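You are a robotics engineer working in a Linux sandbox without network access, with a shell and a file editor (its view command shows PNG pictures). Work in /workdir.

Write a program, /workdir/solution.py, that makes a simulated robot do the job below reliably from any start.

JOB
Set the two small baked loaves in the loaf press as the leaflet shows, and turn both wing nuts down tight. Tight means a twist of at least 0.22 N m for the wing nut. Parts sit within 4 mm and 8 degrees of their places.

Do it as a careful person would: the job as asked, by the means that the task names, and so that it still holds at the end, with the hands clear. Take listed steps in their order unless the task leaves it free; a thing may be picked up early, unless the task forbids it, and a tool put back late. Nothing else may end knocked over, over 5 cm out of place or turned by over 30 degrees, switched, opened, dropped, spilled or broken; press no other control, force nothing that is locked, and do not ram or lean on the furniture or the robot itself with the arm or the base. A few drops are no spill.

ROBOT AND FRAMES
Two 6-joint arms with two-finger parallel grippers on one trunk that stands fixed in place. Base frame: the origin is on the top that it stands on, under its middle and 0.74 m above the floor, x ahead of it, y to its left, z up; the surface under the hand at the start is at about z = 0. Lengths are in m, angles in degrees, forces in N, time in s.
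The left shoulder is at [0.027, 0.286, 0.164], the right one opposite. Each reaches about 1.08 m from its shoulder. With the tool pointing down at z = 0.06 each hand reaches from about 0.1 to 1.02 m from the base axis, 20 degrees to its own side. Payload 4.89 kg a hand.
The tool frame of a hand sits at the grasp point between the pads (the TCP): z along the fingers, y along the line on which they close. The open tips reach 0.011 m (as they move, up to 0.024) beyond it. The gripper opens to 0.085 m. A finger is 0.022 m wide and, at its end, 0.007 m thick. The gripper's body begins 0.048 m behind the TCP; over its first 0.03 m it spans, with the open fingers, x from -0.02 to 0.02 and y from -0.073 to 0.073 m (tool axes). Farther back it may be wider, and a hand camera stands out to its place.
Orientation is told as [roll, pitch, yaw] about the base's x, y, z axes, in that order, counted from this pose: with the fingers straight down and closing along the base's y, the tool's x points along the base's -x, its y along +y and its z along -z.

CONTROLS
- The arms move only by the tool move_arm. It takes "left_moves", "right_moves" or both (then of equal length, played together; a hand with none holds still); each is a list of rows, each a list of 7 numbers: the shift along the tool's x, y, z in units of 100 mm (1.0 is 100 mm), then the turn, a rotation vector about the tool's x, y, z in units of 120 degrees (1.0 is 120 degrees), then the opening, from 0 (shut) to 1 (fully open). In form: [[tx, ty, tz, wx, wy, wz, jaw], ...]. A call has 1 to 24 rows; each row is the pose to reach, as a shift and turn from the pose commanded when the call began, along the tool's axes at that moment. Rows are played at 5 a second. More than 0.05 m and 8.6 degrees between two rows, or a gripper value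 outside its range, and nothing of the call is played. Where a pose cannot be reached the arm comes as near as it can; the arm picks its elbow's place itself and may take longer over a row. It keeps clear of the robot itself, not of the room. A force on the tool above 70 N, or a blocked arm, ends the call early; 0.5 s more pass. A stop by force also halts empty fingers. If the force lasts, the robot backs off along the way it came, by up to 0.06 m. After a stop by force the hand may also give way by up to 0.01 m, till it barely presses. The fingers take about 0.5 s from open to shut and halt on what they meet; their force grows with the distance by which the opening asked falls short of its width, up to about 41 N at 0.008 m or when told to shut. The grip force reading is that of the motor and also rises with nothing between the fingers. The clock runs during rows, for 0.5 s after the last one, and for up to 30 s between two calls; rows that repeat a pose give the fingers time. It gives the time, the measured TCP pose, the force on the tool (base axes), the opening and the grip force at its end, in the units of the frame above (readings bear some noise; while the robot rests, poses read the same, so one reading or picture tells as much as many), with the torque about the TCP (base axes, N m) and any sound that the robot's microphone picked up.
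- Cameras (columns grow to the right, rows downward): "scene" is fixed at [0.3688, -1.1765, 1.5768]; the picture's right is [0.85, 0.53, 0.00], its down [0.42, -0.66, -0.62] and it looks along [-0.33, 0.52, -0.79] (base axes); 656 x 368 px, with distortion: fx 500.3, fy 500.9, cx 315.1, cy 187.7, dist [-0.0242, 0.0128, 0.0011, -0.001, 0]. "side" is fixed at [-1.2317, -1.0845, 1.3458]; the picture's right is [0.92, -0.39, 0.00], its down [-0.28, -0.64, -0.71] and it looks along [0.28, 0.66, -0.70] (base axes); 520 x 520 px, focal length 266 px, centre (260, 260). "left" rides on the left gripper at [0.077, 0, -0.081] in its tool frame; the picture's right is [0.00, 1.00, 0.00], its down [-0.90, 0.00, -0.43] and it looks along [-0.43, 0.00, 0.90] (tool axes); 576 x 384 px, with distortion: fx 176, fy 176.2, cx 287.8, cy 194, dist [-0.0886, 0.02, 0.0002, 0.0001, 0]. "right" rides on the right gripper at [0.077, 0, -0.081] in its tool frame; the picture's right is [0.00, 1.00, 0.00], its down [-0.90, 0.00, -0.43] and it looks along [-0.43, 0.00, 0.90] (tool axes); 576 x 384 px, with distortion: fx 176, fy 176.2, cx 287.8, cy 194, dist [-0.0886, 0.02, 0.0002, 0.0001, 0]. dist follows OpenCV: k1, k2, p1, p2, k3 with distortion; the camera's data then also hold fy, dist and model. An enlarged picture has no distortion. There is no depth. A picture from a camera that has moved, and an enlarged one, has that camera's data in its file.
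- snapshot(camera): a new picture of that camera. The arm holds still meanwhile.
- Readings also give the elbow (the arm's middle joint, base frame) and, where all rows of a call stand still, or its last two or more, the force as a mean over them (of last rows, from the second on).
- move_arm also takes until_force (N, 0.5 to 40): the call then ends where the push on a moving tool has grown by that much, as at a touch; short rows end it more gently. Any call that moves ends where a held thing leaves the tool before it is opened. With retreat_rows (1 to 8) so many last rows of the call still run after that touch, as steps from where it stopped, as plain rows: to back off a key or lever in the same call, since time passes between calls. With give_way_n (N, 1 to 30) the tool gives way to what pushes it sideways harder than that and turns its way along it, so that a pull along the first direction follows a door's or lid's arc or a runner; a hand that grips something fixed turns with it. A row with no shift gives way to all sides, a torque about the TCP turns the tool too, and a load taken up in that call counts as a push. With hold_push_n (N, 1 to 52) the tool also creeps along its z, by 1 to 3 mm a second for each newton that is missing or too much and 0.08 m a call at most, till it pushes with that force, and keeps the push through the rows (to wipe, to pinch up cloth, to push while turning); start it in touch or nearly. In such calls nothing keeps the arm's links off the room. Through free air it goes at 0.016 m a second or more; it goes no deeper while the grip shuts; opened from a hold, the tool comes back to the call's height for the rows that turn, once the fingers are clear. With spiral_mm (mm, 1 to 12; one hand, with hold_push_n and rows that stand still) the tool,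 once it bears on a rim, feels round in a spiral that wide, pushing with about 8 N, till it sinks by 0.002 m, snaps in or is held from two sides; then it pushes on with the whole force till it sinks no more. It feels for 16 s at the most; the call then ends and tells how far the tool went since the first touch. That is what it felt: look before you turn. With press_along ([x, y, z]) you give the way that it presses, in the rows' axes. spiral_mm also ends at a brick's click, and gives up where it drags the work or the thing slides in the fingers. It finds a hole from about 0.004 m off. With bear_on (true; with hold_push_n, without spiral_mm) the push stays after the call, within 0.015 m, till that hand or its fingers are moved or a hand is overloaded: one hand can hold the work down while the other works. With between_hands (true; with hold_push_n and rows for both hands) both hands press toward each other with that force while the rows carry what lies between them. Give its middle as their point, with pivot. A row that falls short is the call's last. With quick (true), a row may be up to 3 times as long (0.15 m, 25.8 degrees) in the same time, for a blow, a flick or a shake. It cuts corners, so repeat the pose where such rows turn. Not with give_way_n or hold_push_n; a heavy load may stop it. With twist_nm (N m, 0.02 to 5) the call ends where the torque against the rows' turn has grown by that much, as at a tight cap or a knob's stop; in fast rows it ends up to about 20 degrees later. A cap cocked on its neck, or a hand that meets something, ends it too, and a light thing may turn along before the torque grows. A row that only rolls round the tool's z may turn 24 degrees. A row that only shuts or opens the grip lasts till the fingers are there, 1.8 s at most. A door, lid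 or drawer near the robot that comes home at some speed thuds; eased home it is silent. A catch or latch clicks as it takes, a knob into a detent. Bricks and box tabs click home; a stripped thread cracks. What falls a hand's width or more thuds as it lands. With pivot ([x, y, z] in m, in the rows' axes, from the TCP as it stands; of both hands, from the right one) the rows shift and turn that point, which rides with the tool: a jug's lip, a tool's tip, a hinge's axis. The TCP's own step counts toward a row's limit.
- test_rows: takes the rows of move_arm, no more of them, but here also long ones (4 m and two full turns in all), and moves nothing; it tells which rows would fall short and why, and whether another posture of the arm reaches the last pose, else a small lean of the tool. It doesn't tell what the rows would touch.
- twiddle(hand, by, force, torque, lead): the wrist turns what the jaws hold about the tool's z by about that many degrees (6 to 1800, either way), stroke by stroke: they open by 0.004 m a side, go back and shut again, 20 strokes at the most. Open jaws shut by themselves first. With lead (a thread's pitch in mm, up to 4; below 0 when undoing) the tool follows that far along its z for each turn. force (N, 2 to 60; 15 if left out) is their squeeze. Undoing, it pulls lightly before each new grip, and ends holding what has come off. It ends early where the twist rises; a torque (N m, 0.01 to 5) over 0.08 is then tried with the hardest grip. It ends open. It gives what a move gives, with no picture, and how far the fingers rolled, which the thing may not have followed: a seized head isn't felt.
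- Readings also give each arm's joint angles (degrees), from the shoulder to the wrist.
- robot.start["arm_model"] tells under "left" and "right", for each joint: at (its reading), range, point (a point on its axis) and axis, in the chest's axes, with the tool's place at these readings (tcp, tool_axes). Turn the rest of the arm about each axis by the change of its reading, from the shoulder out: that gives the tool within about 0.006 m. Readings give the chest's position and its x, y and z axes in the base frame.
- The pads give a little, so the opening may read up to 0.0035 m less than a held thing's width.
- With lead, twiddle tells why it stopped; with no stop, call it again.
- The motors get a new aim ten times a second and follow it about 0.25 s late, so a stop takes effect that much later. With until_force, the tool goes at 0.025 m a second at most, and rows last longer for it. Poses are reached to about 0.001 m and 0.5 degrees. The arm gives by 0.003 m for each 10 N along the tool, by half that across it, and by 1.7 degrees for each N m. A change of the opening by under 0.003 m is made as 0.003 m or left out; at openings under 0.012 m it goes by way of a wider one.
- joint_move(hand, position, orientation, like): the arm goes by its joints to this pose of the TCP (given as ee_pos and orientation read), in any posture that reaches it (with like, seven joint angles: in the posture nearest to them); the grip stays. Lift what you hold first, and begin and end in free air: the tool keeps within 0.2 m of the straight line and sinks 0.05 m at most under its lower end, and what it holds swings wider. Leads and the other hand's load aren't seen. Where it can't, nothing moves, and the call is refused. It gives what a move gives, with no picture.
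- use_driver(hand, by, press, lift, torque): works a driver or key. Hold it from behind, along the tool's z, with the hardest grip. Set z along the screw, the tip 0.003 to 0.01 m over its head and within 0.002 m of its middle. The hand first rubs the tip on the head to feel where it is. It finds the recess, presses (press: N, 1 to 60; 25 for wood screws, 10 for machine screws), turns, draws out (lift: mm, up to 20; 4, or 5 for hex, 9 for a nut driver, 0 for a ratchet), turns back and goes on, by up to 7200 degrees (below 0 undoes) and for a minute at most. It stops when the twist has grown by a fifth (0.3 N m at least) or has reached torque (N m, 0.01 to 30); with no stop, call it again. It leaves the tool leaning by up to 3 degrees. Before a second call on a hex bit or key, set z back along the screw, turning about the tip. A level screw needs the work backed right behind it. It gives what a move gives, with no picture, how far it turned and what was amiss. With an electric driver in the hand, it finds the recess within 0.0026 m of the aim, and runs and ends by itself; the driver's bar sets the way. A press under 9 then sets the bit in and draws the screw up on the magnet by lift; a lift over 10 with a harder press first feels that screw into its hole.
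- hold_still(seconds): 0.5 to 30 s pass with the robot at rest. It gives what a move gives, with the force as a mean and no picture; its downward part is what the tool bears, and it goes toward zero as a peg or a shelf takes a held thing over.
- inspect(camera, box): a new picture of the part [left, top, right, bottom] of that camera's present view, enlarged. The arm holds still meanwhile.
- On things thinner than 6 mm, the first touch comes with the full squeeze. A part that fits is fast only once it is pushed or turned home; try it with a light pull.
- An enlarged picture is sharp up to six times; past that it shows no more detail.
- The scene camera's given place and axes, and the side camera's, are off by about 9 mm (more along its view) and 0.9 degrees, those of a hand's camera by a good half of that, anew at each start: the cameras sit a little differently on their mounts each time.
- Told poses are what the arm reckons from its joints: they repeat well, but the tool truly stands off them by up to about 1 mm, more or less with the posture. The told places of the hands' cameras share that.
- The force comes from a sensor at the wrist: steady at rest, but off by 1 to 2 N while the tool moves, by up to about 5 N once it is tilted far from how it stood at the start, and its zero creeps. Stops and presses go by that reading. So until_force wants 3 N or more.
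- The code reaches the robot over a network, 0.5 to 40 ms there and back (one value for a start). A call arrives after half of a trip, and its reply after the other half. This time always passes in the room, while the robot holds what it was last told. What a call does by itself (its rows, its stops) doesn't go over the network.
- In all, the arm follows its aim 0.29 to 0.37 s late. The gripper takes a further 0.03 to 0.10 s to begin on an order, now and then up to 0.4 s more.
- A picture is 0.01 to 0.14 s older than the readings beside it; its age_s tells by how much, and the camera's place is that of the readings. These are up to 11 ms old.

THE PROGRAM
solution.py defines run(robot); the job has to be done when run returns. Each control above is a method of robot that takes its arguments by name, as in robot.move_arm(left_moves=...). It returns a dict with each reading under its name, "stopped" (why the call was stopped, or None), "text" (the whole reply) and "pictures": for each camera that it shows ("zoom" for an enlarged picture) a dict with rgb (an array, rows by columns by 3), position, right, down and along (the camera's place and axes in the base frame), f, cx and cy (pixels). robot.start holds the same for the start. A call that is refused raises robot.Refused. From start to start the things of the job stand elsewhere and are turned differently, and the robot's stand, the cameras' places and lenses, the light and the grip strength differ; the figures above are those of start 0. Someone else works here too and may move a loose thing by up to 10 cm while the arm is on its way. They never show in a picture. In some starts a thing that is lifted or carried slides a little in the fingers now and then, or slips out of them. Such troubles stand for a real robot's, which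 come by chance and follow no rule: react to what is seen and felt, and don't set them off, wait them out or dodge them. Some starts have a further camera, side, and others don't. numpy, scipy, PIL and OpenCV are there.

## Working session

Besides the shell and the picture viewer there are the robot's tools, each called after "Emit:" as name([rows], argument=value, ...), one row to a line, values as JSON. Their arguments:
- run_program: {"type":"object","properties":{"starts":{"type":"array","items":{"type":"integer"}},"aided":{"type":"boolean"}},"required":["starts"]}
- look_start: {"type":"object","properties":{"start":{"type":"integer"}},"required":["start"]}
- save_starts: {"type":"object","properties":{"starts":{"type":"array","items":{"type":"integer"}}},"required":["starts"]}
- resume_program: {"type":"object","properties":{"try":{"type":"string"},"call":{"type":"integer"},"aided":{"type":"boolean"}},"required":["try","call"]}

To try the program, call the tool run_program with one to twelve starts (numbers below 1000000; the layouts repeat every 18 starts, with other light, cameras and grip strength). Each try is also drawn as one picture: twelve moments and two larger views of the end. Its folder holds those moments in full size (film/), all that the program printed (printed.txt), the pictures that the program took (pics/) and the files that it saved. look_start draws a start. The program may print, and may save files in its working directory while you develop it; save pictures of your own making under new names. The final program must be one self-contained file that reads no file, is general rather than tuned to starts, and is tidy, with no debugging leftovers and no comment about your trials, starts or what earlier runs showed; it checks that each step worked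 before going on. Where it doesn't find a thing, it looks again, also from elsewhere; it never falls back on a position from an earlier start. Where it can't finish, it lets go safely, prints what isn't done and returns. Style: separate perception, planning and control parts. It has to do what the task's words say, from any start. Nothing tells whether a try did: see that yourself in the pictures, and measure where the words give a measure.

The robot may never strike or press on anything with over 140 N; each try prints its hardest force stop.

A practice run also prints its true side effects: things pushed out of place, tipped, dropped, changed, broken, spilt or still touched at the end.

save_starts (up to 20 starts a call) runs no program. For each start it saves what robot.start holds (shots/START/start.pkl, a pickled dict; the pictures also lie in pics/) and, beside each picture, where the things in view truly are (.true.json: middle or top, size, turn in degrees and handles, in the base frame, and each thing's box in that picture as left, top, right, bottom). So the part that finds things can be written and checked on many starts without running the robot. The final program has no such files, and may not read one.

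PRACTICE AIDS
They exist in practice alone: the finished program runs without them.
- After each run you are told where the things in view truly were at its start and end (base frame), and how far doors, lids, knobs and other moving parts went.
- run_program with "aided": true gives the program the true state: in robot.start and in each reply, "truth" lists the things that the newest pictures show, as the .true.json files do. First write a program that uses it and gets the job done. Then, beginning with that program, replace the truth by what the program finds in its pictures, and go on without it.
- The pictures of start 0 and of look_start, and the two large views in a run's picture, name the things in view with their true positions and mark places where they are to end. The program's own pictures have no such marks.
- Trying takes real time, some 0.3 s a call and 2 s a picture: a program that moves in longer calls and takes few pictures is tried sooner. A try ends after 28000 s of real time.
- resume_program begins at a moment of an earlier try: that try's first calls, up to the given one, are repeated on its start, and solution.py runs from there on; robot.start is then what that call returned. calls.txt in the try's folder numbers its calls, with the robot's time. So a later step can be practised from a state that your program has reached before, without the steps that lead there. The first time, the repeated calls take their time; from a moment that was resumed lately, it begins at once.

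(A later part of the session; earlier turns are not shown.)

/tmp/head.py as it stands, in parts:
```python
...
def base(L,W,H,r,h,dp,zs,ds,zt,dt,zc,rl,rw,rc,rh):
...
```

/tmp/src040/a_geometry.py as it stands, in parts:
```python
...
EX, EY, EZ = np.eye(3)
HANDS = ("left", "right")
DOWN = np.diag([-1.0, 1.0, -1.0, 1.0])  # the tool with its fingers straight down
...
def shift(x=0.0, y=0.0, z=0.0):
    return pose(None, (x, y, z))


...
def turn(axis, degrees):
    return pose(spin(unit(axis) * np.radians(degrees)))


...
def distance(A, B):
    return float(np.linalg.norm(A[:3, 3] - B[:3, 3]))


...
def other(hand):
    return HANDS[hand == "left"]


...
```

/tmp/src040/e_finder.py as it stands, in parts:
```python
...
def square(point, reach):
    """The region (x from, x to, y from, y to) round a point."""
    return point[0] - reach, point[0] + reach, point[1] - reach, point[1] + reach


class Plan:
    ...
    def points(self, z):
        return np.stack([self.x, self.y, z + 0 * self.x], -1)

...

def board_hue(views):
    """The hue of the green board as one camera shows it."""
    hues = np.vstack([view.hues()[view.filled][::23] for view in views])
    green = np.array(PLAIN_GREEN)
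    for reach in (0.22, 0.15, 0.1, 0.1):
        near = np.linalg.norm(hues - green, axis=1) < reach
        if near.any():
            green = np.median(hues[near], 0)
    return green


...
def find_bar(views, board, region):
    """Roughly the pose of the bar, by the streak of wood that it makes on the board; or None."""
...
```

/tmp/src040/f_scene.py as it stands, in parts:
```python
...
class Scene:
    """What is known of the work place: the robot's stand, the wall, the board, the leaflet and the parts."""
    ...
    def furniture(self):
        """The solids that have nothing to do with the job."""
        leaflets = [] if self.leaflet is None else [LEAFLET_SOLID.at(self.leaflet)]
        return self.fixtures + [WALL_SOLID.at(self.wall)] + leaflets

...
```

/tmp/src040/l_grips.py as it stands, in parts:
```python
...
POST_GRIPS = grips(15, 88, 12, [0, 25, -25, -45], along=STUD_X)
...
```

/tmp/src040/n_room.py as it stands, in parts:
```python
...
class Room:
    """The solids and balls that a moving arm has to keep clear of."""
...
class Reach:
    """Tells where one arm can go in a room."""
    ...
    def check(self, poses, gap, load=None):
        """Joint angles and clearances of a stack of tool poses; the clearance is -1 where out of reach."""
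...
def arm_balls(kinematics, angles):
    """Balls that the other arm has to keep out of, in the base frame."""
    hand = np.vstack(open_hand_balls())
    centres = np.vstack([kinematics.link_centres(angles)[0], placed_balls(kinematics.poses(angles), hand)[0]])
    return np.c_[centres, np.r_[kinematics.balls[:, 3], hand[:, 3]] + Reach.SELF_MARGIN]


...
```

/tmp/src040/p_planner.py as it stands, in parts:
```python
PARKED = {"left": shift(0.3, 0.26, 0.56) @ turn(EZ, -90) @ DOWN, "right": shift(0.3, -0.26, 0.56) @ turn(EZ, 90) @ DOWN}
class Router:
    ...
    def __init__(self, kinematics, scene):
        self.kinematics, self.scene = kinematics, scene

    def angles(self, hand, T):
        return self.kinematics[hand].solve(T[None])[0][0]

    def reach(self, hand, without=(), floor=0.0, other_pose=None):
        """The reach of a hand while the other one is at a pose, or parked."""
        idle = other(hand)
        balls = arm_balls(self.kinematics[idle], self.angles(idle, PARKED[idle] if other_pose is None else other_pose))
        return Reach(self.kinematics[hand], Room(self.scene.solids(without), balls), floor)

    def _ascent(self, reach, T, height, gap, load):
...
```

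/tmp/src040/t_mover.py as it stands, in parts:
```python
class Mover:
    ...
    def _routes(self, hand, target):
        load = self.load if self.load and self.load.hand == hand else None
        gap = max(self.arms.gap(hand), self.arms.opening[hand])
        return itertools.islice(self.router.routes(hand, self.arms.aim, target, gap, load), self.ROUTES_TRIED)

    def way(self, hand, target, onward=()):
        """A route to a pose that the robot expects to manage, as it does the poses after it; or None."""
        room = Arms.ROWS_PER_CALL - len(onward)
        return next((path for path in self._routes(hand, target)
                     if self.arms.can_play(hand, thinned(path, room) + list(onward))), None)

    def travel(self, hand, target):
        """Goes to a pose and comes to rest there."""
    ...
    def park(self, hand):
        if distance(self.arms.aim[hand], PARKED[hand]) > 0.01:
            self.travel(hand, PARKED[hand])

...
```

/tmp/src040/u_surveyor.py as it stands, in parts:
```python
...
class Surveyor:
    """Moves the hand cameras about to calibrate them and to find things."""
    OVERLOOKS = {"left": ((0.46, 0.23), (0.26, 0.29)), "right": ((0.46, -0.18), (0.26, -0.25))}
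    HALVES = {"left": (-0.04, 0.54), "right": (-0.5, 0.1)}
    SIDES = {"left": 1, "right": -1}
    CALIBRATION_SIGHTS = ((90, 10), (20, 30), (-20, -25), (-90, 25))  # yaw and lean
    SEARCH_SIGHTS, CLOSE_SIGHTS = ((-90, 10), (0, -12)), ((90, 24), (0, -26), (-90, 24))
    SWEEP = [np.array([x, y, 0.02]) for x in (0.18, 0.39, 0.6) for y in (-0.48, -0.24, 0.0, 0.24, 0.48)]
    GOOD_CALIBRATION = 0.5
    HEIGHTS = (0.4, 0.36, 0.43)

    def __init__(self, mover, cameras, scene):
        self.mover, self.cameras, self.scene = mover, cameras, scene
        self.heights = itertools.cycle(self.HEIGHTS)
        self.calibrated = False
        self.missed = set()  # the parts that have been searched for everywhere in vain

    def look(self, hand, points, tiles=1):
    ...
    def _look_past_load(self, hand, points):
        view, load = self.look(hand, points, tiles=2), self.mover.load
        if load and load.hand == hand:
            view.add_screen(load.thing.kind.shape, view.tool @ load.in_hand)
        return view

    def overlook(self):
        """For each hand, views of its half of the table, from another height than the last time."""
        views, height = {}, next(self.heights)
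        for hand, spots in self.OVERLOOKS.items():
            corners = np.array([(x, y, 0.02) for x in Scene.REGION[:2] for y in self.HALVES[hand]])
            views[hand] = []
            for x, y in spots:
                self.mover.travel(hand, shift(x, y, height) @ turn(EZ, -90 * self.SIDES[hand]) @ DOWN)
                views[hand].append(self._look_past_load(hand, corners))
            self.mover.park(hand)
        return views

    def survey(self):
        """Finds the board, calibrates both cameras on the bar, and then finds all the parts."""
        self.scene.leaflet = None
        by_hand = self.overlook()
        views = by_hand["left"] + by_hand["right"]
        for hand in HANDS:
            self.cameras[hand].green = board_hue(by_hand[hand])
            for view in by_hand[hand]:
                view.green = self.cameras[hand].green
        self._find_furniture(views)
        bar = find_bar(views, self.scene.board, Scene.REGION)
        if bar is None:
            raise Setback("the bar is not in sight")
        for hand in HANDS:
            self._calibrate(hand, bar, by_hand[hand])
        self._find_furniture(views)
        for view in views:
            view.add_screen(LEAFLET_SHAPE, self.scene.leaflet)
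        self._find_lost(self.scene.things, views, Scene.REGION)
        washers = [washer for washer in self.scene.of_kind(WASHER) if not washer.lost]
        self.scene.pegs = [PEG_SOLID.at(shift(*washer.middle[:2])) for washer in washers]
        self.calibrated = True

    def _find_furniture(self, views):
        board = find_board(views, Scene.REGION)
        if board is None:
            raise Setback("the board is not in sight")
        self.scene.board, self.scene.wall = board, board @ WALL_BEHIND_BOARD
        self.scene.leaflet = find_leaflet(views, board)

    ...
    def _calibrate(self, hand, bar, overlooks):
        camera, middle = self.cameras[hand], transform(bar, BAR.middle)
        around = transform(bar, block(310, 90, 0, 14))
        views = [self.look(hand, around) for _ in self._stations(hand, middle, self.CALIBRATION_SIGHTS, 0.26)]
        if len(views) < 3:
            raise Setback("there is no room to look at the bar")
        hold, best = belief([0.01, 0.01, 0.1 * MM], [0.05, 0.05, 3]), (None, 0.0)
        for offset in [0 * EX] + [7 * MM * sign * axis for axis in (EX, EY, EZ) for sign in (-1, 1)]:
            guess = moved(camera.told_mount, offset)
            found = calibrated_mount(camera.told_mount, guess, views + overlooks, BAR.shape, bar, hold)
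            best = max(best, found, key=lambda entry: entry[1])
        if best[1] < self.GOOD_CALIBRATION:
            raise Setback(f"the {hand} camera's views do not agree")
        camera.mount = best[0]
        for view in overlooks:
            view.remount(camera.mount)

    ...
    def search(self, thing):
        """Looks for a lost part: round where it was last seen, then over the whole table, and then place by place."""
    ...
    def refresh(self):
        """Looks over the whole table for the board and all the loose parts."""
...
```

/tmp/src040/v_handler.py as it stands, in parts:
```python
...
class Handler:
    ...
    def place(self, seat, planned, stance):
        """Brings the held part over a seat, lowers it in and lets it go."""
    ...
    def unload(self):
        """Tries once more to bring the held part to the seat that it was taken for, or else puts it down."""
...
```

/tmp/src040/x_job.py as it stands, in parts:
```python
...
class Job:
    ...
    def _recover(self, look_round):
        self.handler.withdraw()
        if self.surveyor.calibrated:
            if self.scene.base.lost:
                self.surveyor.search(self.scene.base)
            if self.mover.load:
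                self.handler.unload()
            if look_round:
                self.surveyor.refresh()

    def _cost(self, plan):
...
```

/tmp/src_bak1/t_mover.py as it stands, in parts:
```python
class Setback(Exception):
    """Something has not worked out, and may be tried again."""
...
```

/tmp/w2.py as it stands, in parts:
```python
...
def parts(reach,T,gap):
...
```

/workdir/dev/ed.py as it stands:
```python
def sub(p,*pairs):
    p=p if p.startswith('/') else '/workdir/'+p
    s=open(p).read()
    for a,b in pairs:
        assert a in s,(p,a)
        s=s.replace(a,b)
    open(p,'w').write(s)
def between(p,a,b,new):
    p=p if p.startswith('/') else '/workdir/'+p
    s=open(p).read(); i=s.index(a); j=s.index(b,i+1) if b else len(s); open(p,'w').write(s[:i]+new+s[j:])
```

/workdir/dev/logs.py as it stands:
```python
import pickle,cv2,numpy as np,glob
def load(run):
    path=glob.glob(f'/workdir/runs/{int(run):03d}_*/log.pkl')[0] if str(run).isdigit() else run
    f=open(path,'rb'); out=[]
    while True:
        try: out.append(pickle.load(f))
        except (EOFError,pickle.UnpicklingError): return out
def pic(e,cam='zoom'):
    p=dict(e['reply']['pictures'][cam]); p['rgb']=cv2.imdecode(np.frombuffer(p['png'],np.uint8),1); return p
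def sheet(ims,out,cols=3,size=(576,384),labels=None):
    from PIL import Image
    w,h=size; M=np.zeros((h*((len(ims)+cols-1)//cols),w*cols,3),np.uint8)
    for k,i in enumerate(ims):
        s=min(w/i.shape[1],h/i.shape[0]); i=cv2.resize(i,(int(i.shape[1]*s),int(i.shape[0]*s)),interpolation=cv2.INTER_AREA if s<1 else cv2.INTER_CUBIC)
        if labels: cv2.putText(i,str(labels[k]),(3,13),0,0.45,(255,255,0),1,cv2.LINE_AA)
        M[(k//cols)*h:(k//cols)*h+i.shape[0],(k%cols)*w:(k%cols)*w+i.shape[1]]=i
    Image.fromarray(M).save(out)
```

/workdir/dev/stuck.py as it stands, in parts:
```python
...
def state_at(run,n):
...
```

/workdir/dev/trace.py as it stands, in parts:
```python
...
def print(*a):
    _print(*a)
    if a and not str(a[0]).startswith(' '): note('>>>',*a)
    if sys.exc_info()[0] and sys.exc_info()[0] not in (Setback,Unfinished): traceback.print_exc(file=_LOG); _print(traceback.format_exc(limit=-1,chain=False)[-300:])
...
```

```bash
cd /workdir && cat > dev/clip.py <<'E'
import glob,cv2,numpy as np,re,sys
L=[]
for d in sorted(glob.glob(sys.argv[1])):
    for c in ('left','right'):
        im=cv2.imread(f'{d}/pics/000_{c}.png')[:200]
        L.append(((im.max(2)>250).mean().round(2),(im.min(2)>245).mean().round(2),np.median(im),d[-5:],c))
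print(len(L))
for e in sorted(L)[::-1][:8]: print(*e)
E
python3 dev/clip.py 'shots/5???'; cat src/m_kinematics.py src/n_room.py src/o_paths.py; grep -n "HANDS\|PARKED\|other(" src/[e-z]_*.py
```

```text
40
0.14 0.05 157.0 /5019 left
0.14 0.0 117.0 /5010 left
0.12 0.11 130.0 /5014 left
0.11 0.05 151.0 /5013 left
0.09 0.01 159.0 /5015 left
0.09 0.01 155.0 /5002 left
0.08 0.03 139.0 /5018 left
0.07 0.01 139.0 /5004 left


# ======================================================================================
# Planning: the arms' kinematics and the room that they take
# ======================================================================================

def spins(axis, radians):
    """Rotation matrices about one axis, for an array of angles."""
    K = np.cross(axis, np.eye(3)).T
    a = np.asarray(radians)[..., None, None]
    return np.eye(3) + np.sin(a) * K + (1 - np.cos(a)) * (K @ K)


def swing(axis, a, b):
    """The angles in radians about the axis that take directions a towards directions b."""
    return np.arctan2(np.cross(a, b) @ axis, (a * b).sum(-1) - (a @ axis) * (b @ axis))


def rotated(R, v):
    return (R @ np.asarray(v)[..., None])[..., 0]


class Kinematics:
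    """Closed-form model of a six-joint arm with its elbow up, from the axes that the robot tells."""
    WRIST_BENDS = (20, 160)
    JOINT_MARGIN = 3.0

    def __init__(self, model, chest):
        self.joints = [i for i, axis in enumerate(model["axis"]) if np.any(axis)]
        self.rest = np.array(model["at"])[self.joints]
        self.limits = np.array(model["range"])[self.joints] + [self.JOINT_MARGIN, -self.JOINT_MARGIN]
        self.limits[4] = self.WRIST_BENDS
        self.points = transform(chest, np.array(model["point"])[self.joints])
        self.axes = unit(np.array(model["axis"])[self.joints] @ chest[:3, :3].T)
        self.tool = chest @ pose(Rotation.from_matrix(np.array(model["tool_axes"]).T).as_matrix(), model["tcp"])
        self.wrist = self.points[4] + self.axes[4] * ((self.points[5] - self.points[4]) @ self.axes[4])
        self.link_of_ball, self.balls = self._link_balls()

    def _link_balls(self):
        foot, shoulder, elbow, hinge, knuckle = self.points[:5]
        inward = unit(knuckle - hinge)
        upper = elbow + inward * ((shoulder - elbow) @ inward)
        links = [(0, foot - 0.1 * EZ, foot + 0.02 * EZ, 0.06, 4),
                 (1, shoulder - 0.1 * inward, shoulder + 0.02 * inward, 0.06, 4), (1, shoulder, upper, 0.05, 12),
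                 (2, elbow + 0.02 * inward, elbow + 0.14 * inward, 0.055, 4), (2, elbow, hinge, 0.038, 13),
                 (3, hinge - 0.02 * inward, knuckle, 0.04, 5), (4, knuckle, self.wrist, 0.04, 4)]
        owners = np.concatenate([[link] * count for link, *_, count in links])
        return owners, np.vstack([string_of_balls(*link[1:]) for link in links])

    def motions(self, angles):
        """How each link has moved from its rest, for rows of joint angles: shape (rows, 6, 4, 4)."""
        turns = np.radians(np.atleast_2d(angles) - self.rest)
        chain = np.tile(np.eye(4), (len(turns), 6, 1, 1))
        for i in range(6):
            R = spins(self.axes[i], turns[:, i])
            chain[:, i, :3, :3], chain[:, i, :3, 3] = R, self.points[i] - R @ self.points[i]
            if i:
                chain[:, i] = chain[:, i - 1] @ chain[:, i]
        return chain

    def poses(self, angles):
        return self.motions(angles)[:, 5] @ self.tool

    def link_centres(self, angles):
        motions = self.motions(angles)[:, self.link_of_ball]
        return rotated(motions[..., :3, :3], self.balls[:, :3]) + motions[..., :3, 3]

    def solve(self, poses):
        """Joint angles for a stack of tool poses, and which of them the arm reaches."""
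        (foot, shoulder, elbow, hinge), (up, side, _, hinge_axis, bend_axis, roll_axis) = self.points[:4], self.axes
        motion = poses @ inverse(self.tool)
        R = motion[:, :3, :3]
        wrist = R @ self.wrist + motion[:, :3, 3] - foot
        height, offset = wrist @ up, (self.wrist - foot) @ side
        ahead = np.cross(side, up) * np.sign(np.cross(side, up) @ (self.wrist - foot))
        reach_squared = (wrist ** 2).sum(1) - height ** 2 - offset ** 2
        planar = np.sqrt(np.abs(reach_squared))[:, None] * ahead + offset * side + height[:, None] * up
        pan = swing(up, planar, wrist)
        R = spins(up, -pan) @ R
        pitch = swing(side, bend_axis, np.cross(side, R @ roll_axis) * np.sign(np.cross(side, roll_axis) @ bend_axis))
        R = spins(side, -pitch) @ R
        bend = swing(bend_axis, roll_axis, R @ roll_axis)
        roll = swing(roll_axis, bend_axis, spins(bend_axis, -bend) @ R @ bend_axis)
        span = foot + planar - spins(side, pitch) @ (self.wrist - hinge) - shoulder
        upper, fore, span = (v - (v @ side)[..., None] * side for v in (elbow - shoulder, hinge - elbow, span))
        cosine = ((span ** 2).sum(1) - upper @ upper - fore @ fore) / (2 * np.linalg.norm(upper) * np.linalg.norm(fore))
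        flex = np.arccos(np.clip(cosine, -1, 1)) - swing(side, upper, fore)
        lift = swing(side, upper + spins(side, flex) @ fore, span)
        turns = np.c_[pan, lift, flex, (pitch - lift - flex) * np.sign(hinge_axis @ side), bend, roll]
        middle = self.limits.mean(1)
        angles = (self.rest + np.degrees(turns) - middle + 180) % 360 - 180 + middle
        within = ((angles >= self.limits[:, 0]) & (angles <= self.limits[:, 1])).all(1)
        return angles, within & (reach_squared > 0.05 ** 2) & (np.abs(cosine) < 0.97)


@functools.lru_cache(256)
def hand_balls(gap):
    """Balls that fill the gripper at an opening, in the tool frame: those of its body, then the fingers'."""
    y, z = gap / 2 / MM, finger_reach(gap) / MM
    body = [(0, 0, -120, 42), (0, 0, -155, 41), (0, 0, -190, 41), (0, 0, -225, 44), (0, 0, -260, 46),
            (80, 0, -99, 20), (52, 0, -115, 13), (-42, 0, -96, 18), (-42, 0, -112, 18),
            (0, 9, -68, 21), (0, -9, -68, 21), (0, 24, -88, 21), (0, -24, -88, 21)]
    finger = [(x, y + 3.5, z - back, 3.7) for x in (-7.5, 0, 7.5) for back in (3.7, 10, 17, 25, 33)]
    finger += [(x, y + out, z, 0) for x in (-10.5, 10.5) for out in (0, 7)]
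    finger += [(0, y + 7, z - back, 7) for back in (13, 24, 35)]
    for x in (-1, 1):
        finger += list(string_of_balls((5 * x, y + 25, z - 51), (5 * x, 61, -85), 10, 4))
        finger += list(string_of_balls((11 * x, y + 9, z - 46), (11 * x, 13, -77), 9, 4))
    return MM * np.array(body), MM * np.vstack([finger, np.array(finger) * [1, -1, 1, 1]])


class Room:
    """The solids and balls that a moving arm has to keep clear of."""
    FAR = 0.03

    def __init__(self, solids, balls):
        self.solids, self.balls = solids, balls

    def clearance(self, centres, radii, floor=0.0):
        """For each row of balls, its least distance from anything in the room, up to FAR."""
        gaps = np.minimum(centres[..., 2] - radii - floor, self.FAR)
        low, high = centres.min((0, 1)) - radii.max() - self.FAR, centres.max((0, 1)) + radii.max() + self.FAR
        radii = np.broadcast_to(radii, gaps.shape)
        for solid in self.solids:
            if (solid.low < high).all() and (solid.high > low).all():
                near = centres[..., 2] - radii < solid.high[2] + self.FAR
                gaps[near] = np.minimum(gaps[near], solid.distances(centres[near]) - radii[near])
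        for ball in self.balls:
            if (ball[:3] - ball[3] < high).all() and (ball[:3] + ball[3] > low).all():
                gaps = np.minimum(gaps, np.linalg.norm(centres - ball[:3], axis=-1) - ball[3] - radii)
        return gaps.min(1)


def placed_balls(poses, balls):
    return np.einsum("nij,mj->nmi", poses[:, :3, :3], balls[:, :3]) + poses[:, None, :3, 3]


def ball_gaps(centres, radii, other_centres, other_radii):
    """Row by row, the least distance between two sets of balls."""
    squares = (centres ** 2).sum(-1)[:, :, None] + (other_centres ** 2).sum(-1)[:, None]
    squares = squares - 2 * centres @ other_centres.swapaxes(1, 2)
    return (np.sqrt(np.abs(squares)) - radii[:, None] - other_radii).min((1, 2))


@functools.lru_cache(1)
def open_hand_balls():
    """A few balls that fill the fully open hand: those of the gripper, then those of the wrist behind it."""
    body, fingers = hand_balls(FULL_OPENING)
    balls = np.vstack([body, fingers[fingers[:, 3] > 5 * MM]])
    return balls[balls[:, 2] > -0.14], balls[balls[:, 2] <= -0.14]


class Reach:
    """Tells where one arm can go in a room."""
    ARM_MARGIN, BODY_MARGIN = 16 * MM, 2 * MM
    SELF_MARGIN = 26 * MM  # the robot will not bring its own parts any nearer to each other
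    BLOCKED = -2 * MM

    def __init__(self, kinematics, room, floor):
        self.kinematics, self.room = kinematics, room
        self.floor = floor  # the height that the hand and its load have to stay above

    def check(self, poses, gap, load=None):
        """Joint angles and clearances of a stack of tool poses; the clearance is -1 where out of reach."""
        angles, reached = self.kinematics.solve(poses)
        clearance = np.where(reached, Room.FAR, -1.0)
        body, fingers = hand_balls(round(gap, 3))
        for balls in (fingers, body + [0, 0, 0, self.BODY_MARGIN], load):
            alive = clearance > self.BLOCKED
            if balls is not None and alive.any():
                gaps = self.room.clearance(placed_balls(poses[alive], balls), balls[:, 3], self.floor)
                clearance[alive] = np.minimum(clearance[alive], gaps)
        alive = clearance > self.BLOCKED
        if alive.any():
            clearance[alive] = np.minimum(clearance[alive], self._arm_clearance(angles[alive], poses[alive], load))
        return angles, clearance

    def _arm_clearance(self, angles, poses, load):
        """How far the arm's links stay from the room, from each other and from the hand and its load."""
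        arm = self.kinematics
        link, centres, radii = arm.link_of_ball, arm.link_centres(angles), arm.balls[:, 3]
        gripper, wrist = open_hand_balls()
        pairs = [(placed_balls(poses, gripper), gripper[:, 3] + self.SELF_MARGIN, link < 4),
                 (placed_balls(poses, wrist), wrist[:, 3] + self.SELF_MARGIN, link < 2),
                 (centres[:, link > 2], radii[link > 2] + self.SELF_MARGIN + 8 * MM, link < 2)]
        if load is not None:
            pairs.append((placed_balls(poses, load[::4]), load[::4, 3] + self.ARM_MARGIN, link < 4))
        gaps = [ball_gaps(places, sizes, centres[:, near], radii[near]) for places, sizes, near in pairs]
        return np.min(gaps + [self.room.clearance(centres[:, link > 0], radii[link > 0] + self.ARM_MARGIN)], 0)


def arm_balls(kinematics, angles):
    """Balls that the other arm has to keep out of, in the base frame."""
    hand = np.vstack(open_hand_balls())
    centres = np.vstack([kinematics.link_centres(angles)[0], placed_balls(kinematics.poses(angles), hand)[0]])
    return np.c_[centres, np.r_[kinematics.balls[:, 3], hand[:, 3]] + Reach.SELF_MARGIN]


def load_balls(kind, in_hand):
    """Points all over a held part, in the tool frame."""
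    points = sparse(kind.skin, 8 * MM)
    return np.c_[transform(in_hand, points), np.full(len(points), 2 * MM)]


# ======================================================================================
# Planning: routes, and transfers of parts
# ======================================================================================

def eased(rows):
    """Shares of a way, row by row, that start and end at half speed."""
    steps = np.ones(int(np.ceil(max(rows, 1))) + 1)
    steps[[0, -1]] = 0.5
    return np.cumsum(steps) / steps.sum()


def straight(A, B, step=ROW_STEP):
    return list(blend(A, B, eased(max(distance(A, B) / step, turn_between(A, B) / ROW_TURN))))


def by_joints(kinematics, first, last):
    """Rows of tool poses along the way on which all joints turn evenly."""
    probe = kinematics.poses(np.linspace(first, last, 13))
    rate = max(max(distance(A, B) / ROW_STEP, turn_between(A, B) / ROW_TURN) for A, B in zip(probe, probe[1:]))
    return list(kinematics.poses(first + (last - first) * eased(12 * rate)[:, None]))


def thinned(path, count):
    """At most count poses of a path, evenly spread and ending with its last."""
    return [path[i] for i in np.unique(np.linspace(len(path) - 1, 0, count, endpoint=False).round().astype(int))]


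def nearest_on_path(path, T):
    """The pose on a path of rows that is nearest to T."""
    best = []
    for A, B in zip(path, path[1:]):
        way, offset = (difference(end, A) * [1, 1, 1, 0.1, 0.1, 0.1] for end in (B, T))
        share = np.clip(offset @ way / max(way @ way, 1e-12), 0, 1)
        best.append((np.linalg.norm(offset - share * way), blend(A, B, [share])[0]))
    return min(best, key=lambda entry: entry[0])[1]
src/p_planner.py:3:PARKED = {"left": shift(0.3, 0.26, 0.56) @ turn(EZ, -90) @ DOWN, "right": shift(0.3, -0.26, 0.56) @ turn(EZ, 90) @ DOWN}
src/p_planner.py:19:        idle = other(hand)
src/p_planner.py:20:        balls = arm_balls(self.kinematics[idle], self.angles(idle, PARKED[idle] if other_pose is None else other_pose))
src/p_planner.py:40:        low, high = (self.reach(hand, [held], level, poses[other(hand)]) for level in (0.0, floor))
src/p_planner.py:53:                open_air = self.angles(hand, shift(0.4, PARKED[hand][1, 3], 0.25 + lift) @ DOWN)
src/p_planner.py:224:        for hand in HANDS:
src/p_planner.py:295:        for hand, grip in itertools.product(HANDS, POST_GRIPS):
src/p_planner.py:324:        reaches = [self.router.reach(hand, without) for hand in HANDS]
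src/p_planner.py:344:        reaches = [self.router.reach(hand, [thing]) for hand in HANDS]
src/p_planner.py:370:        for hand in HANDS:
src/p_planner.py:377:                    cost = 1e-5 * np.abs(rolls).max() + 0.01 * distance(axis, PARKED[hand]) - clearance.min()
src/s_arms.py:21:        self.aim = {hand: self.pose(hand) for hand in HANDS}
src/s_arms.py:22:        self.opening = {hand: min(self.gap(hand), FULL_OPENING) for hand in HANDS}
src/t_mover.py:33:        if distance(self.arms.aim[hand], PARKED[hand]) > 0.01:
src/t_mover.py:34:            self.travel(hand, PARKED[hand])
src/t_mover.py:39:        self.park(other(hand))
src/u_surveyor.py:59:        for hand in HANDS:
src/u_surveyor.py:67:        for hand in HANDS:
src/u_surveyor.py:117:        self.mover.park(other(hand))
src/u_surveyor.py:134:        hand, region = HANDS[bool(place[1] < self.scene.board[1, 3])], square(place, reach)
src/u_surveyor.py:173:        for hand in HANDS:
src/v_handler.py:52:        self.mover.park(other(hand))
src/v_handler.py:163:        self.mover.park(other(hand))
src/v_handler.py:252:        self.hand = HANDS[bool(place[1] < 0)]
src/v_handler.py:264:        self.mover.park(other(load.hand))
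src/w_screwing.py:62:            self.mover.park(other(hand))
src/x_job.py:17:        kinematics = {hand: Kinematics(start["arm_model"][hand], chest) for hand in HANDS}
src/x_job.py:19:        feet, hands = [arm.points[0] for arm in kinematics.values()], [self.arms.pose(hand)[:3, 3] for hand in HANDS]
src/x_job.py:23:        self.surveyor = Surveyor(self.mover, {hand: HandCamera(self.arms, hand) for hand in HANDS}, self.scene)
src/x_job.py:127:            self.mover.park(other(drag.hand))
src/x_job.py:177:        parkings = [functools.partial(self.mover.park, hand) for hand in HANDS]
```

```bash
cd /workdir && python3 - <<'E'
import glob,cv2,numpy as np,re
R=[]
for d in sorted(glob.glob('/workdir/runs/0[234]*_start*')):
    f=sorted(glob.glob(d+'/pics/*_zoom.png'))[:16]
    if len(f)<16 or int(d[14:17])<27 or '041' in d: continue
    for k,h in ((0,'L'),(8,'R')):
        I=np.array([cv2.imread(x)[::4,::4] for x in f[k:k+8]])
        R.append(((I.min(3)>240).mean().round(3),(I[...,1]>245).mean().round(3),d[14:],h))
print(len(R))
for e in sorted(R)[::-1][:10]: print(*e)
print()
for e in sorted(R,key=lambda e:-e[1])[:10]: print(*e)
E
cat > /tmp/t6.py <<'E'
exec(open('/workdir/dev/stuck.py').read())
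np.set_printoptions(precision=2,suppress=True)
job=state_at('037_start163',200); S=job.scene; r=job.planner.router
print({h:r.kinematics[h].points[0] for h in HANDS},r.kinematics['left'].limits.tolist())
for h,s in (('left',1),('right',-1)):
    o=other(h)
    for p in ((0.1,0.8,0.5),(0.25,0.8,0.5),(-0.1,0.8,0.5)):
        T=shift(p[0],-s*p[1],p[2])@turn(EZ,s*90)@DOWN
        a,c=r.reach(o).check(T[None],.085); 
        reach=r.reach(h,other_pose=T)
        print(h,'works; idle',p,a[0].round(),c)
        out=[]
        for x,y in Surveyor.OVERLOOKS[o]:
            for yaw in (90,-90,0): out.append((x,y,yaw*s,round(reach.check((shift(x,y,0.4)@turn(EZ,yaw*s)@DOWN)[None],.085)[1][0]*1e3)))
        print('   ',out)
        reach=Reach(r.kinematics[h],Room(S.furniture(),reach.room.balls),0)
        for x in np.arange(0.1,0.52,0.05):
            print('    %.2f'%x,''.join('#' if (reach.check(np.array([shift(x,y,0.05)@turn(EZ,w)@DOWN for w in range(0,360,45)]),.06)[1]>0.003).sum()>3 else '.' for y in np.arange(0.48,-0.45,-0.03)))
E
python3 /tmp/t6.py
```

```text
222
0.307 0.452 040_start203 R
0.036 0.053 040_start205 L
0.021 0.023 032_start116 L
0.019 0.066 027_start66 L
0.015 0.048 040_start203 L
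0.015 0.018 040_start204 L
0.013 0.028 035_start156 L
0.013 0.012 035_start150 L
0.012 0.012 034_start143 L
0.012 0.009 033_start132 L

0.307 0.452 040_start203 R
0.019 0.066 027_start66 L
0.036 0.053 040_start205 L
0.015 0.048 040_start203 L
0.002 0.037 035_start161 R
0.01 0.029 027_start62 L
0.013 0.028 035_start156 L
0.01 0.024 034_start142 L
0.01 0.024 035_start142 L
0.01 0.024 036_start142 L
{'left': array([0.06, 0.42, 0.16]), 'right': array([ 0.06, -0.42,  0.16])} [[-167.0, 167.0], [-92.0, 109.0], [5.0, 161.0], [-63.0, 270.0], [20.0, 160.0], [-172.0, 172.0]]
left works; idle (0.1, 0.8, 0.5) [-105.  -13.   79.   65.   90.  165.] [0.03]
    [(0.46, -0.18, 90, 30), (0.46, -0.18, -90, 30), (0.46, -0.18, 0, 30), (0.26, -0.25, 90, -32), (0.26, -0.25, -90, -7), (0.26, -0.25, 0, -6)]
    0.10 ..........#####.......####.....
    0.15 .........##########.######.....
    0.20 ........##################.....
    0.25 .......###################.....
    0.30 ##########################.....
    0.35 ###########################....
    0.40 ###############################
    0.45 ##############################.
    0.50 #############################..
left works; idle (0.25, 0.8, 0.5) [ -82.   -8.   74.   66.   90. -172.] [0.03]
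    [(0.46, -0.18, 90, 30), (0.46, -0.18, -90, 30), (0.46, -0.18, 0, 30), (0.26, -0.25, 90, -23), (0.26, -0.25, -90, -12), (0.26, -0.25, 0, -7)]
    0.10 ..........#####.......###......
    0.15 .........##########.#####......
    0.20 ........#################......
    0.25 .......##################......
    0.30 ##########################.....
    0.35 ###########################....
    0.40 ###############################
    0.45 ##############################.
    0.50 #############################..
left works; idle (-0.1, 0.8, 0.5) [-132.   -9.   75.   66.   90.  138.] [0.03]
    [(0.46, -0.18, 90, 30), (0.46, -0.18, -90, 30), (0.46, -0.18, 0, 30), (0.26, -0.25, 90, 30), (0.26, -0.25, -90, 30), (0.26, -0.25, 0, 30)]
    0.10 ..........#####.......####.....
    0.15 .........##########.######.....
    0.20 ........##################.....
    0.25 .......###################.....
    0.30 ##########################.....
    0.35 ###########################....
    0.40 ###############################
    0.45 ##############################.
    0.50 #############################..
right works; idle (0.1, 0.8, 0.5) [-104.  -13.   79.   65.   90.  166.] [0.03]
    [(0.46, 0.23, -90, 30), (0.46, 0.23, 90, 30), (0.46, 0.23, 0, 30), (0.26, 0.29, -90, -51), (0.26, 0.29, 90, -44), (0.26, 0.29, 0, -34)]
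    0.10 .......####.......#####........
    0.15 .......######.##########.......
    0.20 .......##################......
    0.25 .......###################.....
    0.30 .......########################
    0.35 ......#########################
    0.40 ..#############################
    0.45 ...############################
    0.50 ....###########################
right works; idle (0.25, 0.8, 0.5) [ -82.   -8.   74.   66.   90. -172.] [0.03]
    [(0.46, 0.23, -90, 30), (0.46, 0.23, 90, 30), (0.46, 0.23, 0, 30), (0.26, 0.29, -90, -21), (0.26, 0.29, 90, -21), (0.26, 0.29, 0, -23)]
    0.10 ........###.......#####........
    0.15 ........#####.##########.......
    0.20 ........#################......
    0.25 ........##################.....
    0.30 .......########################
    0.35 ......#########################
    0.40 ..#############################
    0.45 ...############################
    0.50 ....###########################
right works; idle (-0.1, 0.8, 0.5) [-132.   -9.   75.   66.   90.  138.] [0.03]
    [(0.46, 0.23, -90, 30), (0.46, 0.23, 90, 30), (0.46, 0.23, 0, 30), (0.26, 0.29, -90, 8), (0.26, 0.29, 90, 8), (0.26, 0.29, 0, 8)]
    0.10 .......####.......#####........
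    0.15 .......######.##########.......
    0.20 .......##################......
    0.25 .......###################.....
    0.30 .......########################
    0.35 ......#########################
    0.40 ..#############################
    0.45 ...############################
    0.50 ....###########################
```

```bash
cd /workdir && cat > /tmp/t6.py <<'E'
exec(open('/workdir/dev/stuck.py').read())
np.set_printoptions(precision=2,suppress=True)
job=state_at('037_start163',200); S=job.scene; r=job.planner.router
for h,s in (('left',1),('right',-1)):
    o=other(h)
    for p in ((-0.1,0.8,0.5),(-0.2,0.75,0.5),(-0.25,0.7,0.56)):
        T=shift(p[0],-s*p[1],p[2])@turn(EZ,s*0+(-90*s))@DOWN if 0 else shift(p[0],-s*p[1],p[2])@turn(EZ,s*0)@DOWN
        a,c=r.reach(o).check(T[None],.085); 
        reach=r.reach(h,other_pose=T)
        print(h,'works; idle',p,a[0].round(),c, 'parked',r.angles(o,PARKED[o]).round())
        out=[]
        for x,y in Surveyor.OVERLOOKS[o]:
          for dx in (0,0.04):
            for z in (0.36,0.43):
                a,c=reach.check((shift(x+dx,y,z)@turn(EZ,90*s)@DOWN)[None],.085); out.append((x+dx,y,z,round(a[0,5]),round(c[0]*1e3)))
        print('   ',out)
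        reach=Reach(r.kinematics[h],Room(S.furniture(),reach.room.balls),0)
        print('   ',sum((reach.check(np.array([shift(x,y,0.05)@turn(EZ,w)@turn(EY,l)@DOWN for w in range(0,360,45) for l in (0,30)]),.06)[1]>0.003).sum() for y in -s*np.arange(0.2,0.45,0.03) for x in np.arange(0.1,0.52,0.05)))
E
python3 /tmp/t6.py
```

```text
left works; idle (-0.1, 0.8, 0.5) [-132.   -9.   75.   66.   90. -132.] [0.03] parked [  6. -21.  73.  52.  90. -84.]
    [(0.46, -0.18, 0.36, 136, 30), (0.46, -0.18, 0.43, 136, 30), (0.5, -0.18, 0.36, 133, 30), (0.5, -0.18, 0.43, 133, -1000), (0.26, -0.25, 0.36, 152, 30), (0.26, -0.25, 0.43, 152, 30), (0.3, -0.25, 0.36, 149, 30), (0.3, -0.25, 0.43, 149, 28)]
    527
left works; idle (-0.2, 0.75, 0.5) [-147.   -8.   75.   66.   90. -147.] [0.03] parked [  6. -21.  73.  52.  90. -84.]
    [(0.46, -0.18, 0.36, 136, 30), (0.46, -0.18, 0.43, 136, 30), (0.5, -0.18, 0.36, 133, 30), (0.5, -0.18, 0.43, 133, -1000), (0.26, -0.25, 0.36, 152, 30), (0.26, -0.25, 0.43, 152, 30), (0.3, -0.25, 0.36, 149, 30), (0.3, -0.25, 0.43, 149, 28)]
    527
left works; idle (-0.25, 0.7, 0.56) [-157.   -4.   61.   57.   90. -157.] [0.03] parked [  6. -21.  73.  52.  90. -84.]
    [(0.46, -0.18, 0.36, 136, 30), (0.46, -0.18, 0.43, 136, 30), (0.5, -0.18, 0.36, 133, 30), (0.5, -0.18, 0.43, 133, -1000), (0.26, -0.25, 0.36, 152, 30), (0.26, -0.25, 0.43, 152, 30), (0.3, -0.25, 0.36, 149, 30), (0.3, -0.25, 0.43, 149, 28)]
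    527
right works; idle (-0.1, 0.8, 0.5) [-132.   -9.   75.   66.   90. -132.] [0.03] parked [  6. -21.  73.  52.  90. -84.]
    [(0.46, 0.23, 0.36, 138, 30), (0.46, 0.23, 0.43, 138, -1000), (0.5, 0.23, 0.36, 136, 30), (0.5, 0.23, 0.43, 136, -1000), (0.26, 0.29, 0.36, 154, 20), (0.26, 0.29, 0.43, 154, -6), (0.3, 0.29, 0.36, 151, 14), (0.3, 0.29, 0.43, 151, -1000)]
    528
right works; idle (-0.2, 0.75, 0.5) [-147.   -8.   75.   66.   90. -147.] [0.02] parked [  6. -21.  73.  52.  90. -84.]
    [(0.46, 0.23, 0.36, 138, 30), (0.46, 0.23, 0.43, 138, -1000), (0.5, 0.23, 0.36, 136, 30), (0.5, 0.23, 0.43, 136, -1000), (0.26, 0.29, 0.36, 154, 20), (0.26, 0.29, 0.43, 154, -6), (0.3, 0.29, 0.36, 151, 14), (0.3, 0.29, 0.43, 151, -1000)]
    528
right works; idle (-0.25, 0.7, 0.56) [-157.   -4.   61.   57.   90. -157.] [0.01] parked [  6. -21.  73.  52.  90. -84.]
    [(0.46, 0.23, 0.36, 138, 30), (0.46, 0.23, 0.43, 138, -1000), (0.5, 0.23, 0.36, 136, 30), (0.5, 0.23, 0.43, 136, -1000), (0.26, 0.29, 0.36, 154, 20), (0.26, 0.29, 0.43, 154, -6), (0.3, 0.29, 0.36, 151, 14), (0.3, 0.29, 0.43, 151, -1000)]
    528
```

```bash
cd /workdir && cat > /tmp/e.py <<'E'
exec(open('/workdir/dev/ed.py').read())
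sub('src/p_planner.py',
('''@ turn(EZ, 90) @ DOWN}

''','''@ turn(EZ, 90) @ DOWN}
RETIRED = {"left": shift(-0.1, 0.8, 0.5) @ DOWN, "right": shift(-0.1, -0.8, 0.5) @ DOWN}

'''),
('''        self.kinematics, self.scene = kinematics, scene

''','''        self.kinematics, self.scene = kinematics, scene
        self.hands, self.parked = HANDS, dict(PARKED)  # those that work, and where each hand waits

    def retire(self, hand):
        """Leaves all the work to the other hand, and has this one wait well out of its way."""
        self.hands, self.parked[hand] = (other(hand),), RETIRED[hand]

    def hand_for(self, side):
        return side if side in self.hands else other(side)

'''),
('''        idle = other(hand)
        balls = arm_balls(self.kinematics[idle], self.angles(idle, PARKED[idle] if other_pose is None else other_pose))
''','''        idle = other(hand)
        angles = self.angles(idle, self.parked[idle] if other_pose is None else other_pose)
        balls = arm_balls(self.kinematics[idle], angles)
'''),
('for hand in HANDS','for hand in self.router.hands'),
('itertools.product(HANDS, POST_GRIPS)','itertools.product(self.router.hands, POST_GRIPS)'))
sub('src/t_mover.py',
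('''        if distance(self.arms.aim[hand], PARKED[hand]) > 0.01:
            self.travel(hand, PARKED[hand])
''','''        if not self._is_parked(hand):
            self.travel(hand, self.router.parked[hand])

    def _is_parked(self, hand):
        return distance(self.arms.aim[hand], self.router.parked[hand]) < 0.01

    def park_both(self):
        """Parks the hands; one that is hemmed in goes after the other."""
        away = [hand for hand in HANDS if not self._is_parked(hand)]
        for hand in sorted(away, key=lambda hand: not any(self._routes(hand, self.router.parked[hand]))):
            self.park(hand)
'''))
sub('src/x_job.py',
('''        parkings = [functools.partial(self.mover.park, hand) for hand in HANDS]
        for action in (withdraw, self._empty_hand, withdraw, *parkings):
''','''        for action in (withdraw, self._empty_hand, withdraw, self.mover.park_both):
'''))
sub('src/v_handler.py',("self.hand = HANDS[bool(place[1] < 0)]","self.hand = self.mover.router.hand_for(HANDS[bool(place[1] < 0)])"))
sub('src/e_finder.py',('''def board_hue(views):''','''def glare(views):
    """The share of the pixels that are burnt out to white."""
    return np.mean([(view.rgb.min(2)[view.filled] > 240).mean() for view in views])


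def board_hue(views):'''))
between('src/u_surveyor.py','    def overlook(self)','        self._find_furniture(views)\n        for view in views','''    def overlook(self):
        """For each working hand, views of its share of the table, from another height than the last time."""
        views, height = collections.defaultdict(list), next(self.heights)
        for side, spots in self.OVERLOOKS.items():
            hand = self.mover.router.hand_for(side)
            corners = np.array([(x, y, 0.02) for x in Scene.REGION[:2] for y in self.HALVES[side]])
            nearer = 0.07 * self.SIDES[hand] * (hand != side)  # the far half is barely in reach
            for x, y in spots:
                self.mover.travel(hand, shift(x, y + nearer, height) @ turn(EZ, -90 * self.SIDES[side]) @ DOWN)
                views[hand].append(self._look_past_load(hand, corners))
            self.mover.park(hand)
        return views

    def _blame(self, hand, fault):
        """Gives up a survey because of a camera. A hand whose camera keeps failing leaves the work to the other."""
        self.faults[hand] += 1
        if self.faults[hand] >= self.MOST_FAULTS and other(hand) in self.mover.router.hands:
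            self.mover.router.retire(hand)
            fault += f", so the {other(hand)} hand goes on alone"
        raise Setback(f"the {hand} camera's views {fault}")

    def survey(self):
        """Finds the board, calibrates the cameras on the bar, and then finds all the parts."""
        self.mover.park_both()
        self.scene.leaflet = None
        by_hand = self.overlook()
        views = sum(by_hand.values(), [])
        for hand, own in by_hand.items():
            if glare(own) > self.MOST_GLARE:
                self._blame(hand, "are too bright")
            self.cameras[hand].green = board_hue(own)
            for view in own:
                view.green = self.cameras[hand].green
        self._find_furniture(views)
        bar = find_bar(views, self.scene.board, Scene.REGION)
        if bar is None:
            raise Setback("the bar is not in sight")
        for hand, own in by_hand.items():
            self._calibrate(hand, bar, own)
''')
sub('src/u_surveyor.py',
("    GOOD_CALIBRATION = 0.5\n","    GOOD_CALIBRATION, MOST_GLARE, MOST_FAULTS = 0.5, 0.14, 3\n"),
("        self.calibrated = False\n","        self.calibrated = False\n        self.faults = collections.Counter()  # how often each camera has spoilt a survey\n"),
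('''            raise Setback(f"the {hand} camera's views do not agree")''','''            self._blame(hand, "do not agree")'''),
('''        hand, region = HANDS[bool(place[1] < self.scene.board[1, 3])], square(place, reach)
''','''        hand = self.mover.router.hand_for(HANDS[bool(place[1] < self.scene.board[1, 3])])
        region = square(place, reach)
'''),
('''        for hand in HANDS:
            self.mover.park(hand)
        views = sum''','''        self.mover.park_both()
        views = sum'''))
E
python3 /tmp/e.py && python3 dev/build.py && awk 'length>120{print FILENAME": "FNR}' src/*.py; grep -n "functools\|PARKED" src/*.py; sed -n 1,85p src/u_surveyor.py
```

```text
3055 lines
src/a_geometry.py:14:import functools
src/c_shapes.py:96:@functools.lru_cache(128)
src/n_room.py:3:@functools.lru_cache(256)
src/n_room.py:52:@functools.lru_cache(1)
src/p_planner.py:3:PARKED = {"left": shift(0.3, 0.26, 0.56) @ turn(EZ, -90) @ DOWN, "right": shift(0.3, -0.26, 0.56) @ turn(EZ, 90) @ DOWN}
src/p_planner.py:14:        self.hands, self.parked = HANDS, dict(PARKED)  # those that work, and where each hand waits
src/p_planner.py:63:                open_air = self.angles(hand, shift(0.4, PARKED[hand][1, 3], 0.25 + lift) @ DOWN)
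src/p_planner.py:387:                    cost = 1e-5 * np.abs(rolls).max() + 0.01 * distance(axis, PARKED[hand]) - clearance.min()


# ======================================================================================
# Control: looking round
# ======================================================================================

def vantage(camera, point, yaw, lean, length):
    """The tool pose that sets a hand's camera at a distance from a point."""
    axes = turn(EZ, yaw) @ turn(EY, lean) @ DOWN
    return moved(axes, point - transform(axes, camera.mount[:3, 3] + length * EZ))


class Surveyor:
    """Moves the hand cameras about to calibrate them and to find things."""
    OVERLOOKS = {"left": ((0.46, 0.23), (0.26, 0.29)), "right": ((0.46, -0.18), (0.26, -0.25))}
    HALVES = {"left": (-0.04, 0.54), "right": (-0.5, 0.1)}
    SIDES = {"left": 1, "right": -1}
    CALIBRATION_SIGHTS = ((90, 10), (20, 30), (-20, -25), (-90, 25))  # yaw and lean
    SEARCH_SIGHTS, CLOSE_SIGHTS = ((-90, 10), (0, -12)), ((90, 24), (0, -26), (-90, 24))
    SWEEP = [np.array([x, y, 0.02]) for x in (0.18, 0.39, 0.6) for y in (-0.48, -0.24, 0.0, 0.24, 0.48)]
    GOOD_CALIBRATION, MOST_GLARE, MOST_FAULTS = 0.5, 0.14, 3
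    HEIGHTS = (0.4, 0.36, 0.43)

    def __init__(self, mover, cameras, scene):
        self.mover, self.cameras, self.scene = mover, cameras, scene
        self.heights = itertools.cycle(self.HEIGHTS)
        self.calibrated = False
        self.faults = collections.Counter()  # how often each camera has spoilt a survey
        self.missed = set()  # the parts that have been searched for everywhere in vain

    def look(self, hand, points, tiles=1):
        view = self.cameras[hand].look_at(points, tiles)
        if self.scene.leaflet is not None:
            view.add_screen(LEAFLET_SHAPE, self.scene.leaflet)
        return view

    def _look_past_load(self, hand, points):
        view, load = self.look(hand, points, tiles=2), self.mover.load
        if load and load.hand == hand:
            view.add_screen(load.thing.kind.shape, view.tool @ load.in_hand)
        return view

    def overlook(self):
        """For each working hand, views of its share of the table, from another height than the last time."""
        views, height = collections.defaultdict(list), next(self.heights)
        for side, spots in self.OVERLOOKS.items():
            hand = self.mover.router.hand_for(side)
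            corners = np.array([(x, y, 0.02) for x in Scene.REGION[:2] for y in self.HALVES[side]])
            nearer = 0.07 * self.SIDES[hand] * (hand != side)  # the far half is barely in reach
            for x, y in spots:
                self.mover.travel(hand, shift(x, y + nearer, height) @ turn(EZ, -90 * self.SIDES[side]) @ DOWN)
                views[hand].append(self._look_past_load(hand, corners))
            self.mover.park(hand)
        return views

    def _blame(self, hand, fault):
        """Gives up a survey because of a camera. A hand whose camera keeps failing leaves the work to the other."""
        self.faults[hand] += 1
        if self.faults[hand] >= self.MOST_FAULTS and other(hand) in self.mover.router.hands:
            self.mover.router.retire(hand)
            fault += f", so the {other(hand)} hand goes on alone"
        raise Setback(f"the {hand} camera's views {fault}")

    def survey(self):
        """Finds the board, calibrates the cameras on the bar, and then finds all the parts."""
        self.mover.park_both()
        self.scene.leaflet = None
        by_hand = self.overlook()
        views = sum(by_hand.values(), [])
        for hand, own in by_hand.items():
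            if glare(own) > self.MOST_GLARE:
                self._blame(hand, "are too bright")
            self.cameras[hand].green = board_hue(own)
            for view in own:
                view.green = self.cameras[hand].green
        self._find_furniture(views)
        bar = find_bar(views, self.scene.board, Scene.REGION)
        if bar is None:
            raise Setback("the bar is not in sight")
        for hand, own in by_hand.items():
            self._calibrate(hand, bar, own)
        self._find_furniture(views)
        for view in views:
            view.add_screen(LEAFLET_SHAPE, self.scene.leaflet)
        self._find_lost(self.scene.things, views, Scene.REGION)
```

```bash
cd /workdir && cat > /tmp/e.py <<'E'
exec(open('/workdir/dev/ed.py').read())
sub('src/u_surveyor.py',('''        self.mover.park_both()
        self.scene.leaflet = None
''','''        self.scene.leaflet = None
'''))
sub('src/x_job.py',('''        if self.surveyor.calibrated:
            if self.scene.base.lost:
                self.surveyor.search(self.scene.base)
            if self.mover.load:
                self.handler.unload()
            if look_round:
                self.surveyor.refresh()
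''','''        if not self.surveyor.calibrated:
            self.mover.park_both()
            return
        if self.scene.base.lost:
            self.surveyor.search(self.scene.base)
        if self.mover.load:
            self.handler.unload()
        if look_round:
            self.surveyor.refresh()
'''))
E
python3 /tmp/e.py && cat > dev/lone.py <<'E'
# dev only: treats one camera as burnt out (which one goes by the start's first reading)
_bad=[None]; _ov=Surveyor.overlook; _gl=glare
def _overlook(s):
    v=_ov(s)
    if _bad[0] is None:
        _bad[0]=max(v,key=lambda h:_gl(v[h])) if max(_gl(x) for x in v.values())>.14 else LONE_BAD
        s.faults[_bad[0]]=2
    for x in v.get(_bad[0],()): x.rgb=np.clip(x.rgb*3.0,0,255).astype(np.uint8)
    return v
Surveyor.overlook=_overlook
LONE_BAD='left'
E
cat dev/dumpfind.py; python3 dev/build.py dev/trace.py dev/dumpfind.py dev/lone.py
```

```text
def _dump_find(s,things,views,region):
    import pickle
    V=[dict(png=cv2.imencode('.png',v.rgb)[1].tobytes(),f=v.f,centre=v.centre,tool=v.tool,camera=v.camera,filled=np.packbits(v.filled),green=v.green,
            screens=[(dict(sh.__dict__),T) for sh,T in v.screens]) for v in views]
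    sc=s.scene; who=sys._getframe(2).f_code.co_name
    with open(_FINDS[0],'ab') as f:
        pickle.dump(dict(n=_R[0].n,who=who,views=V,region=region,board=sc.board,leaflet=sc.leaflet,pegs=[p.frame for p in sc.pegs],
            things=[(t.kind.name,t.pose,t.lost,t.placed,t in things) for t in sc.things],truths=list(_R[0].truths)[-(16 if who!='search' else 8) if who!='survey' else 0:]),f)
_FINDS=['finds.pkl']
wrap(Surveyor,'_find_lost',before=_dump_find)
3157 lines
```

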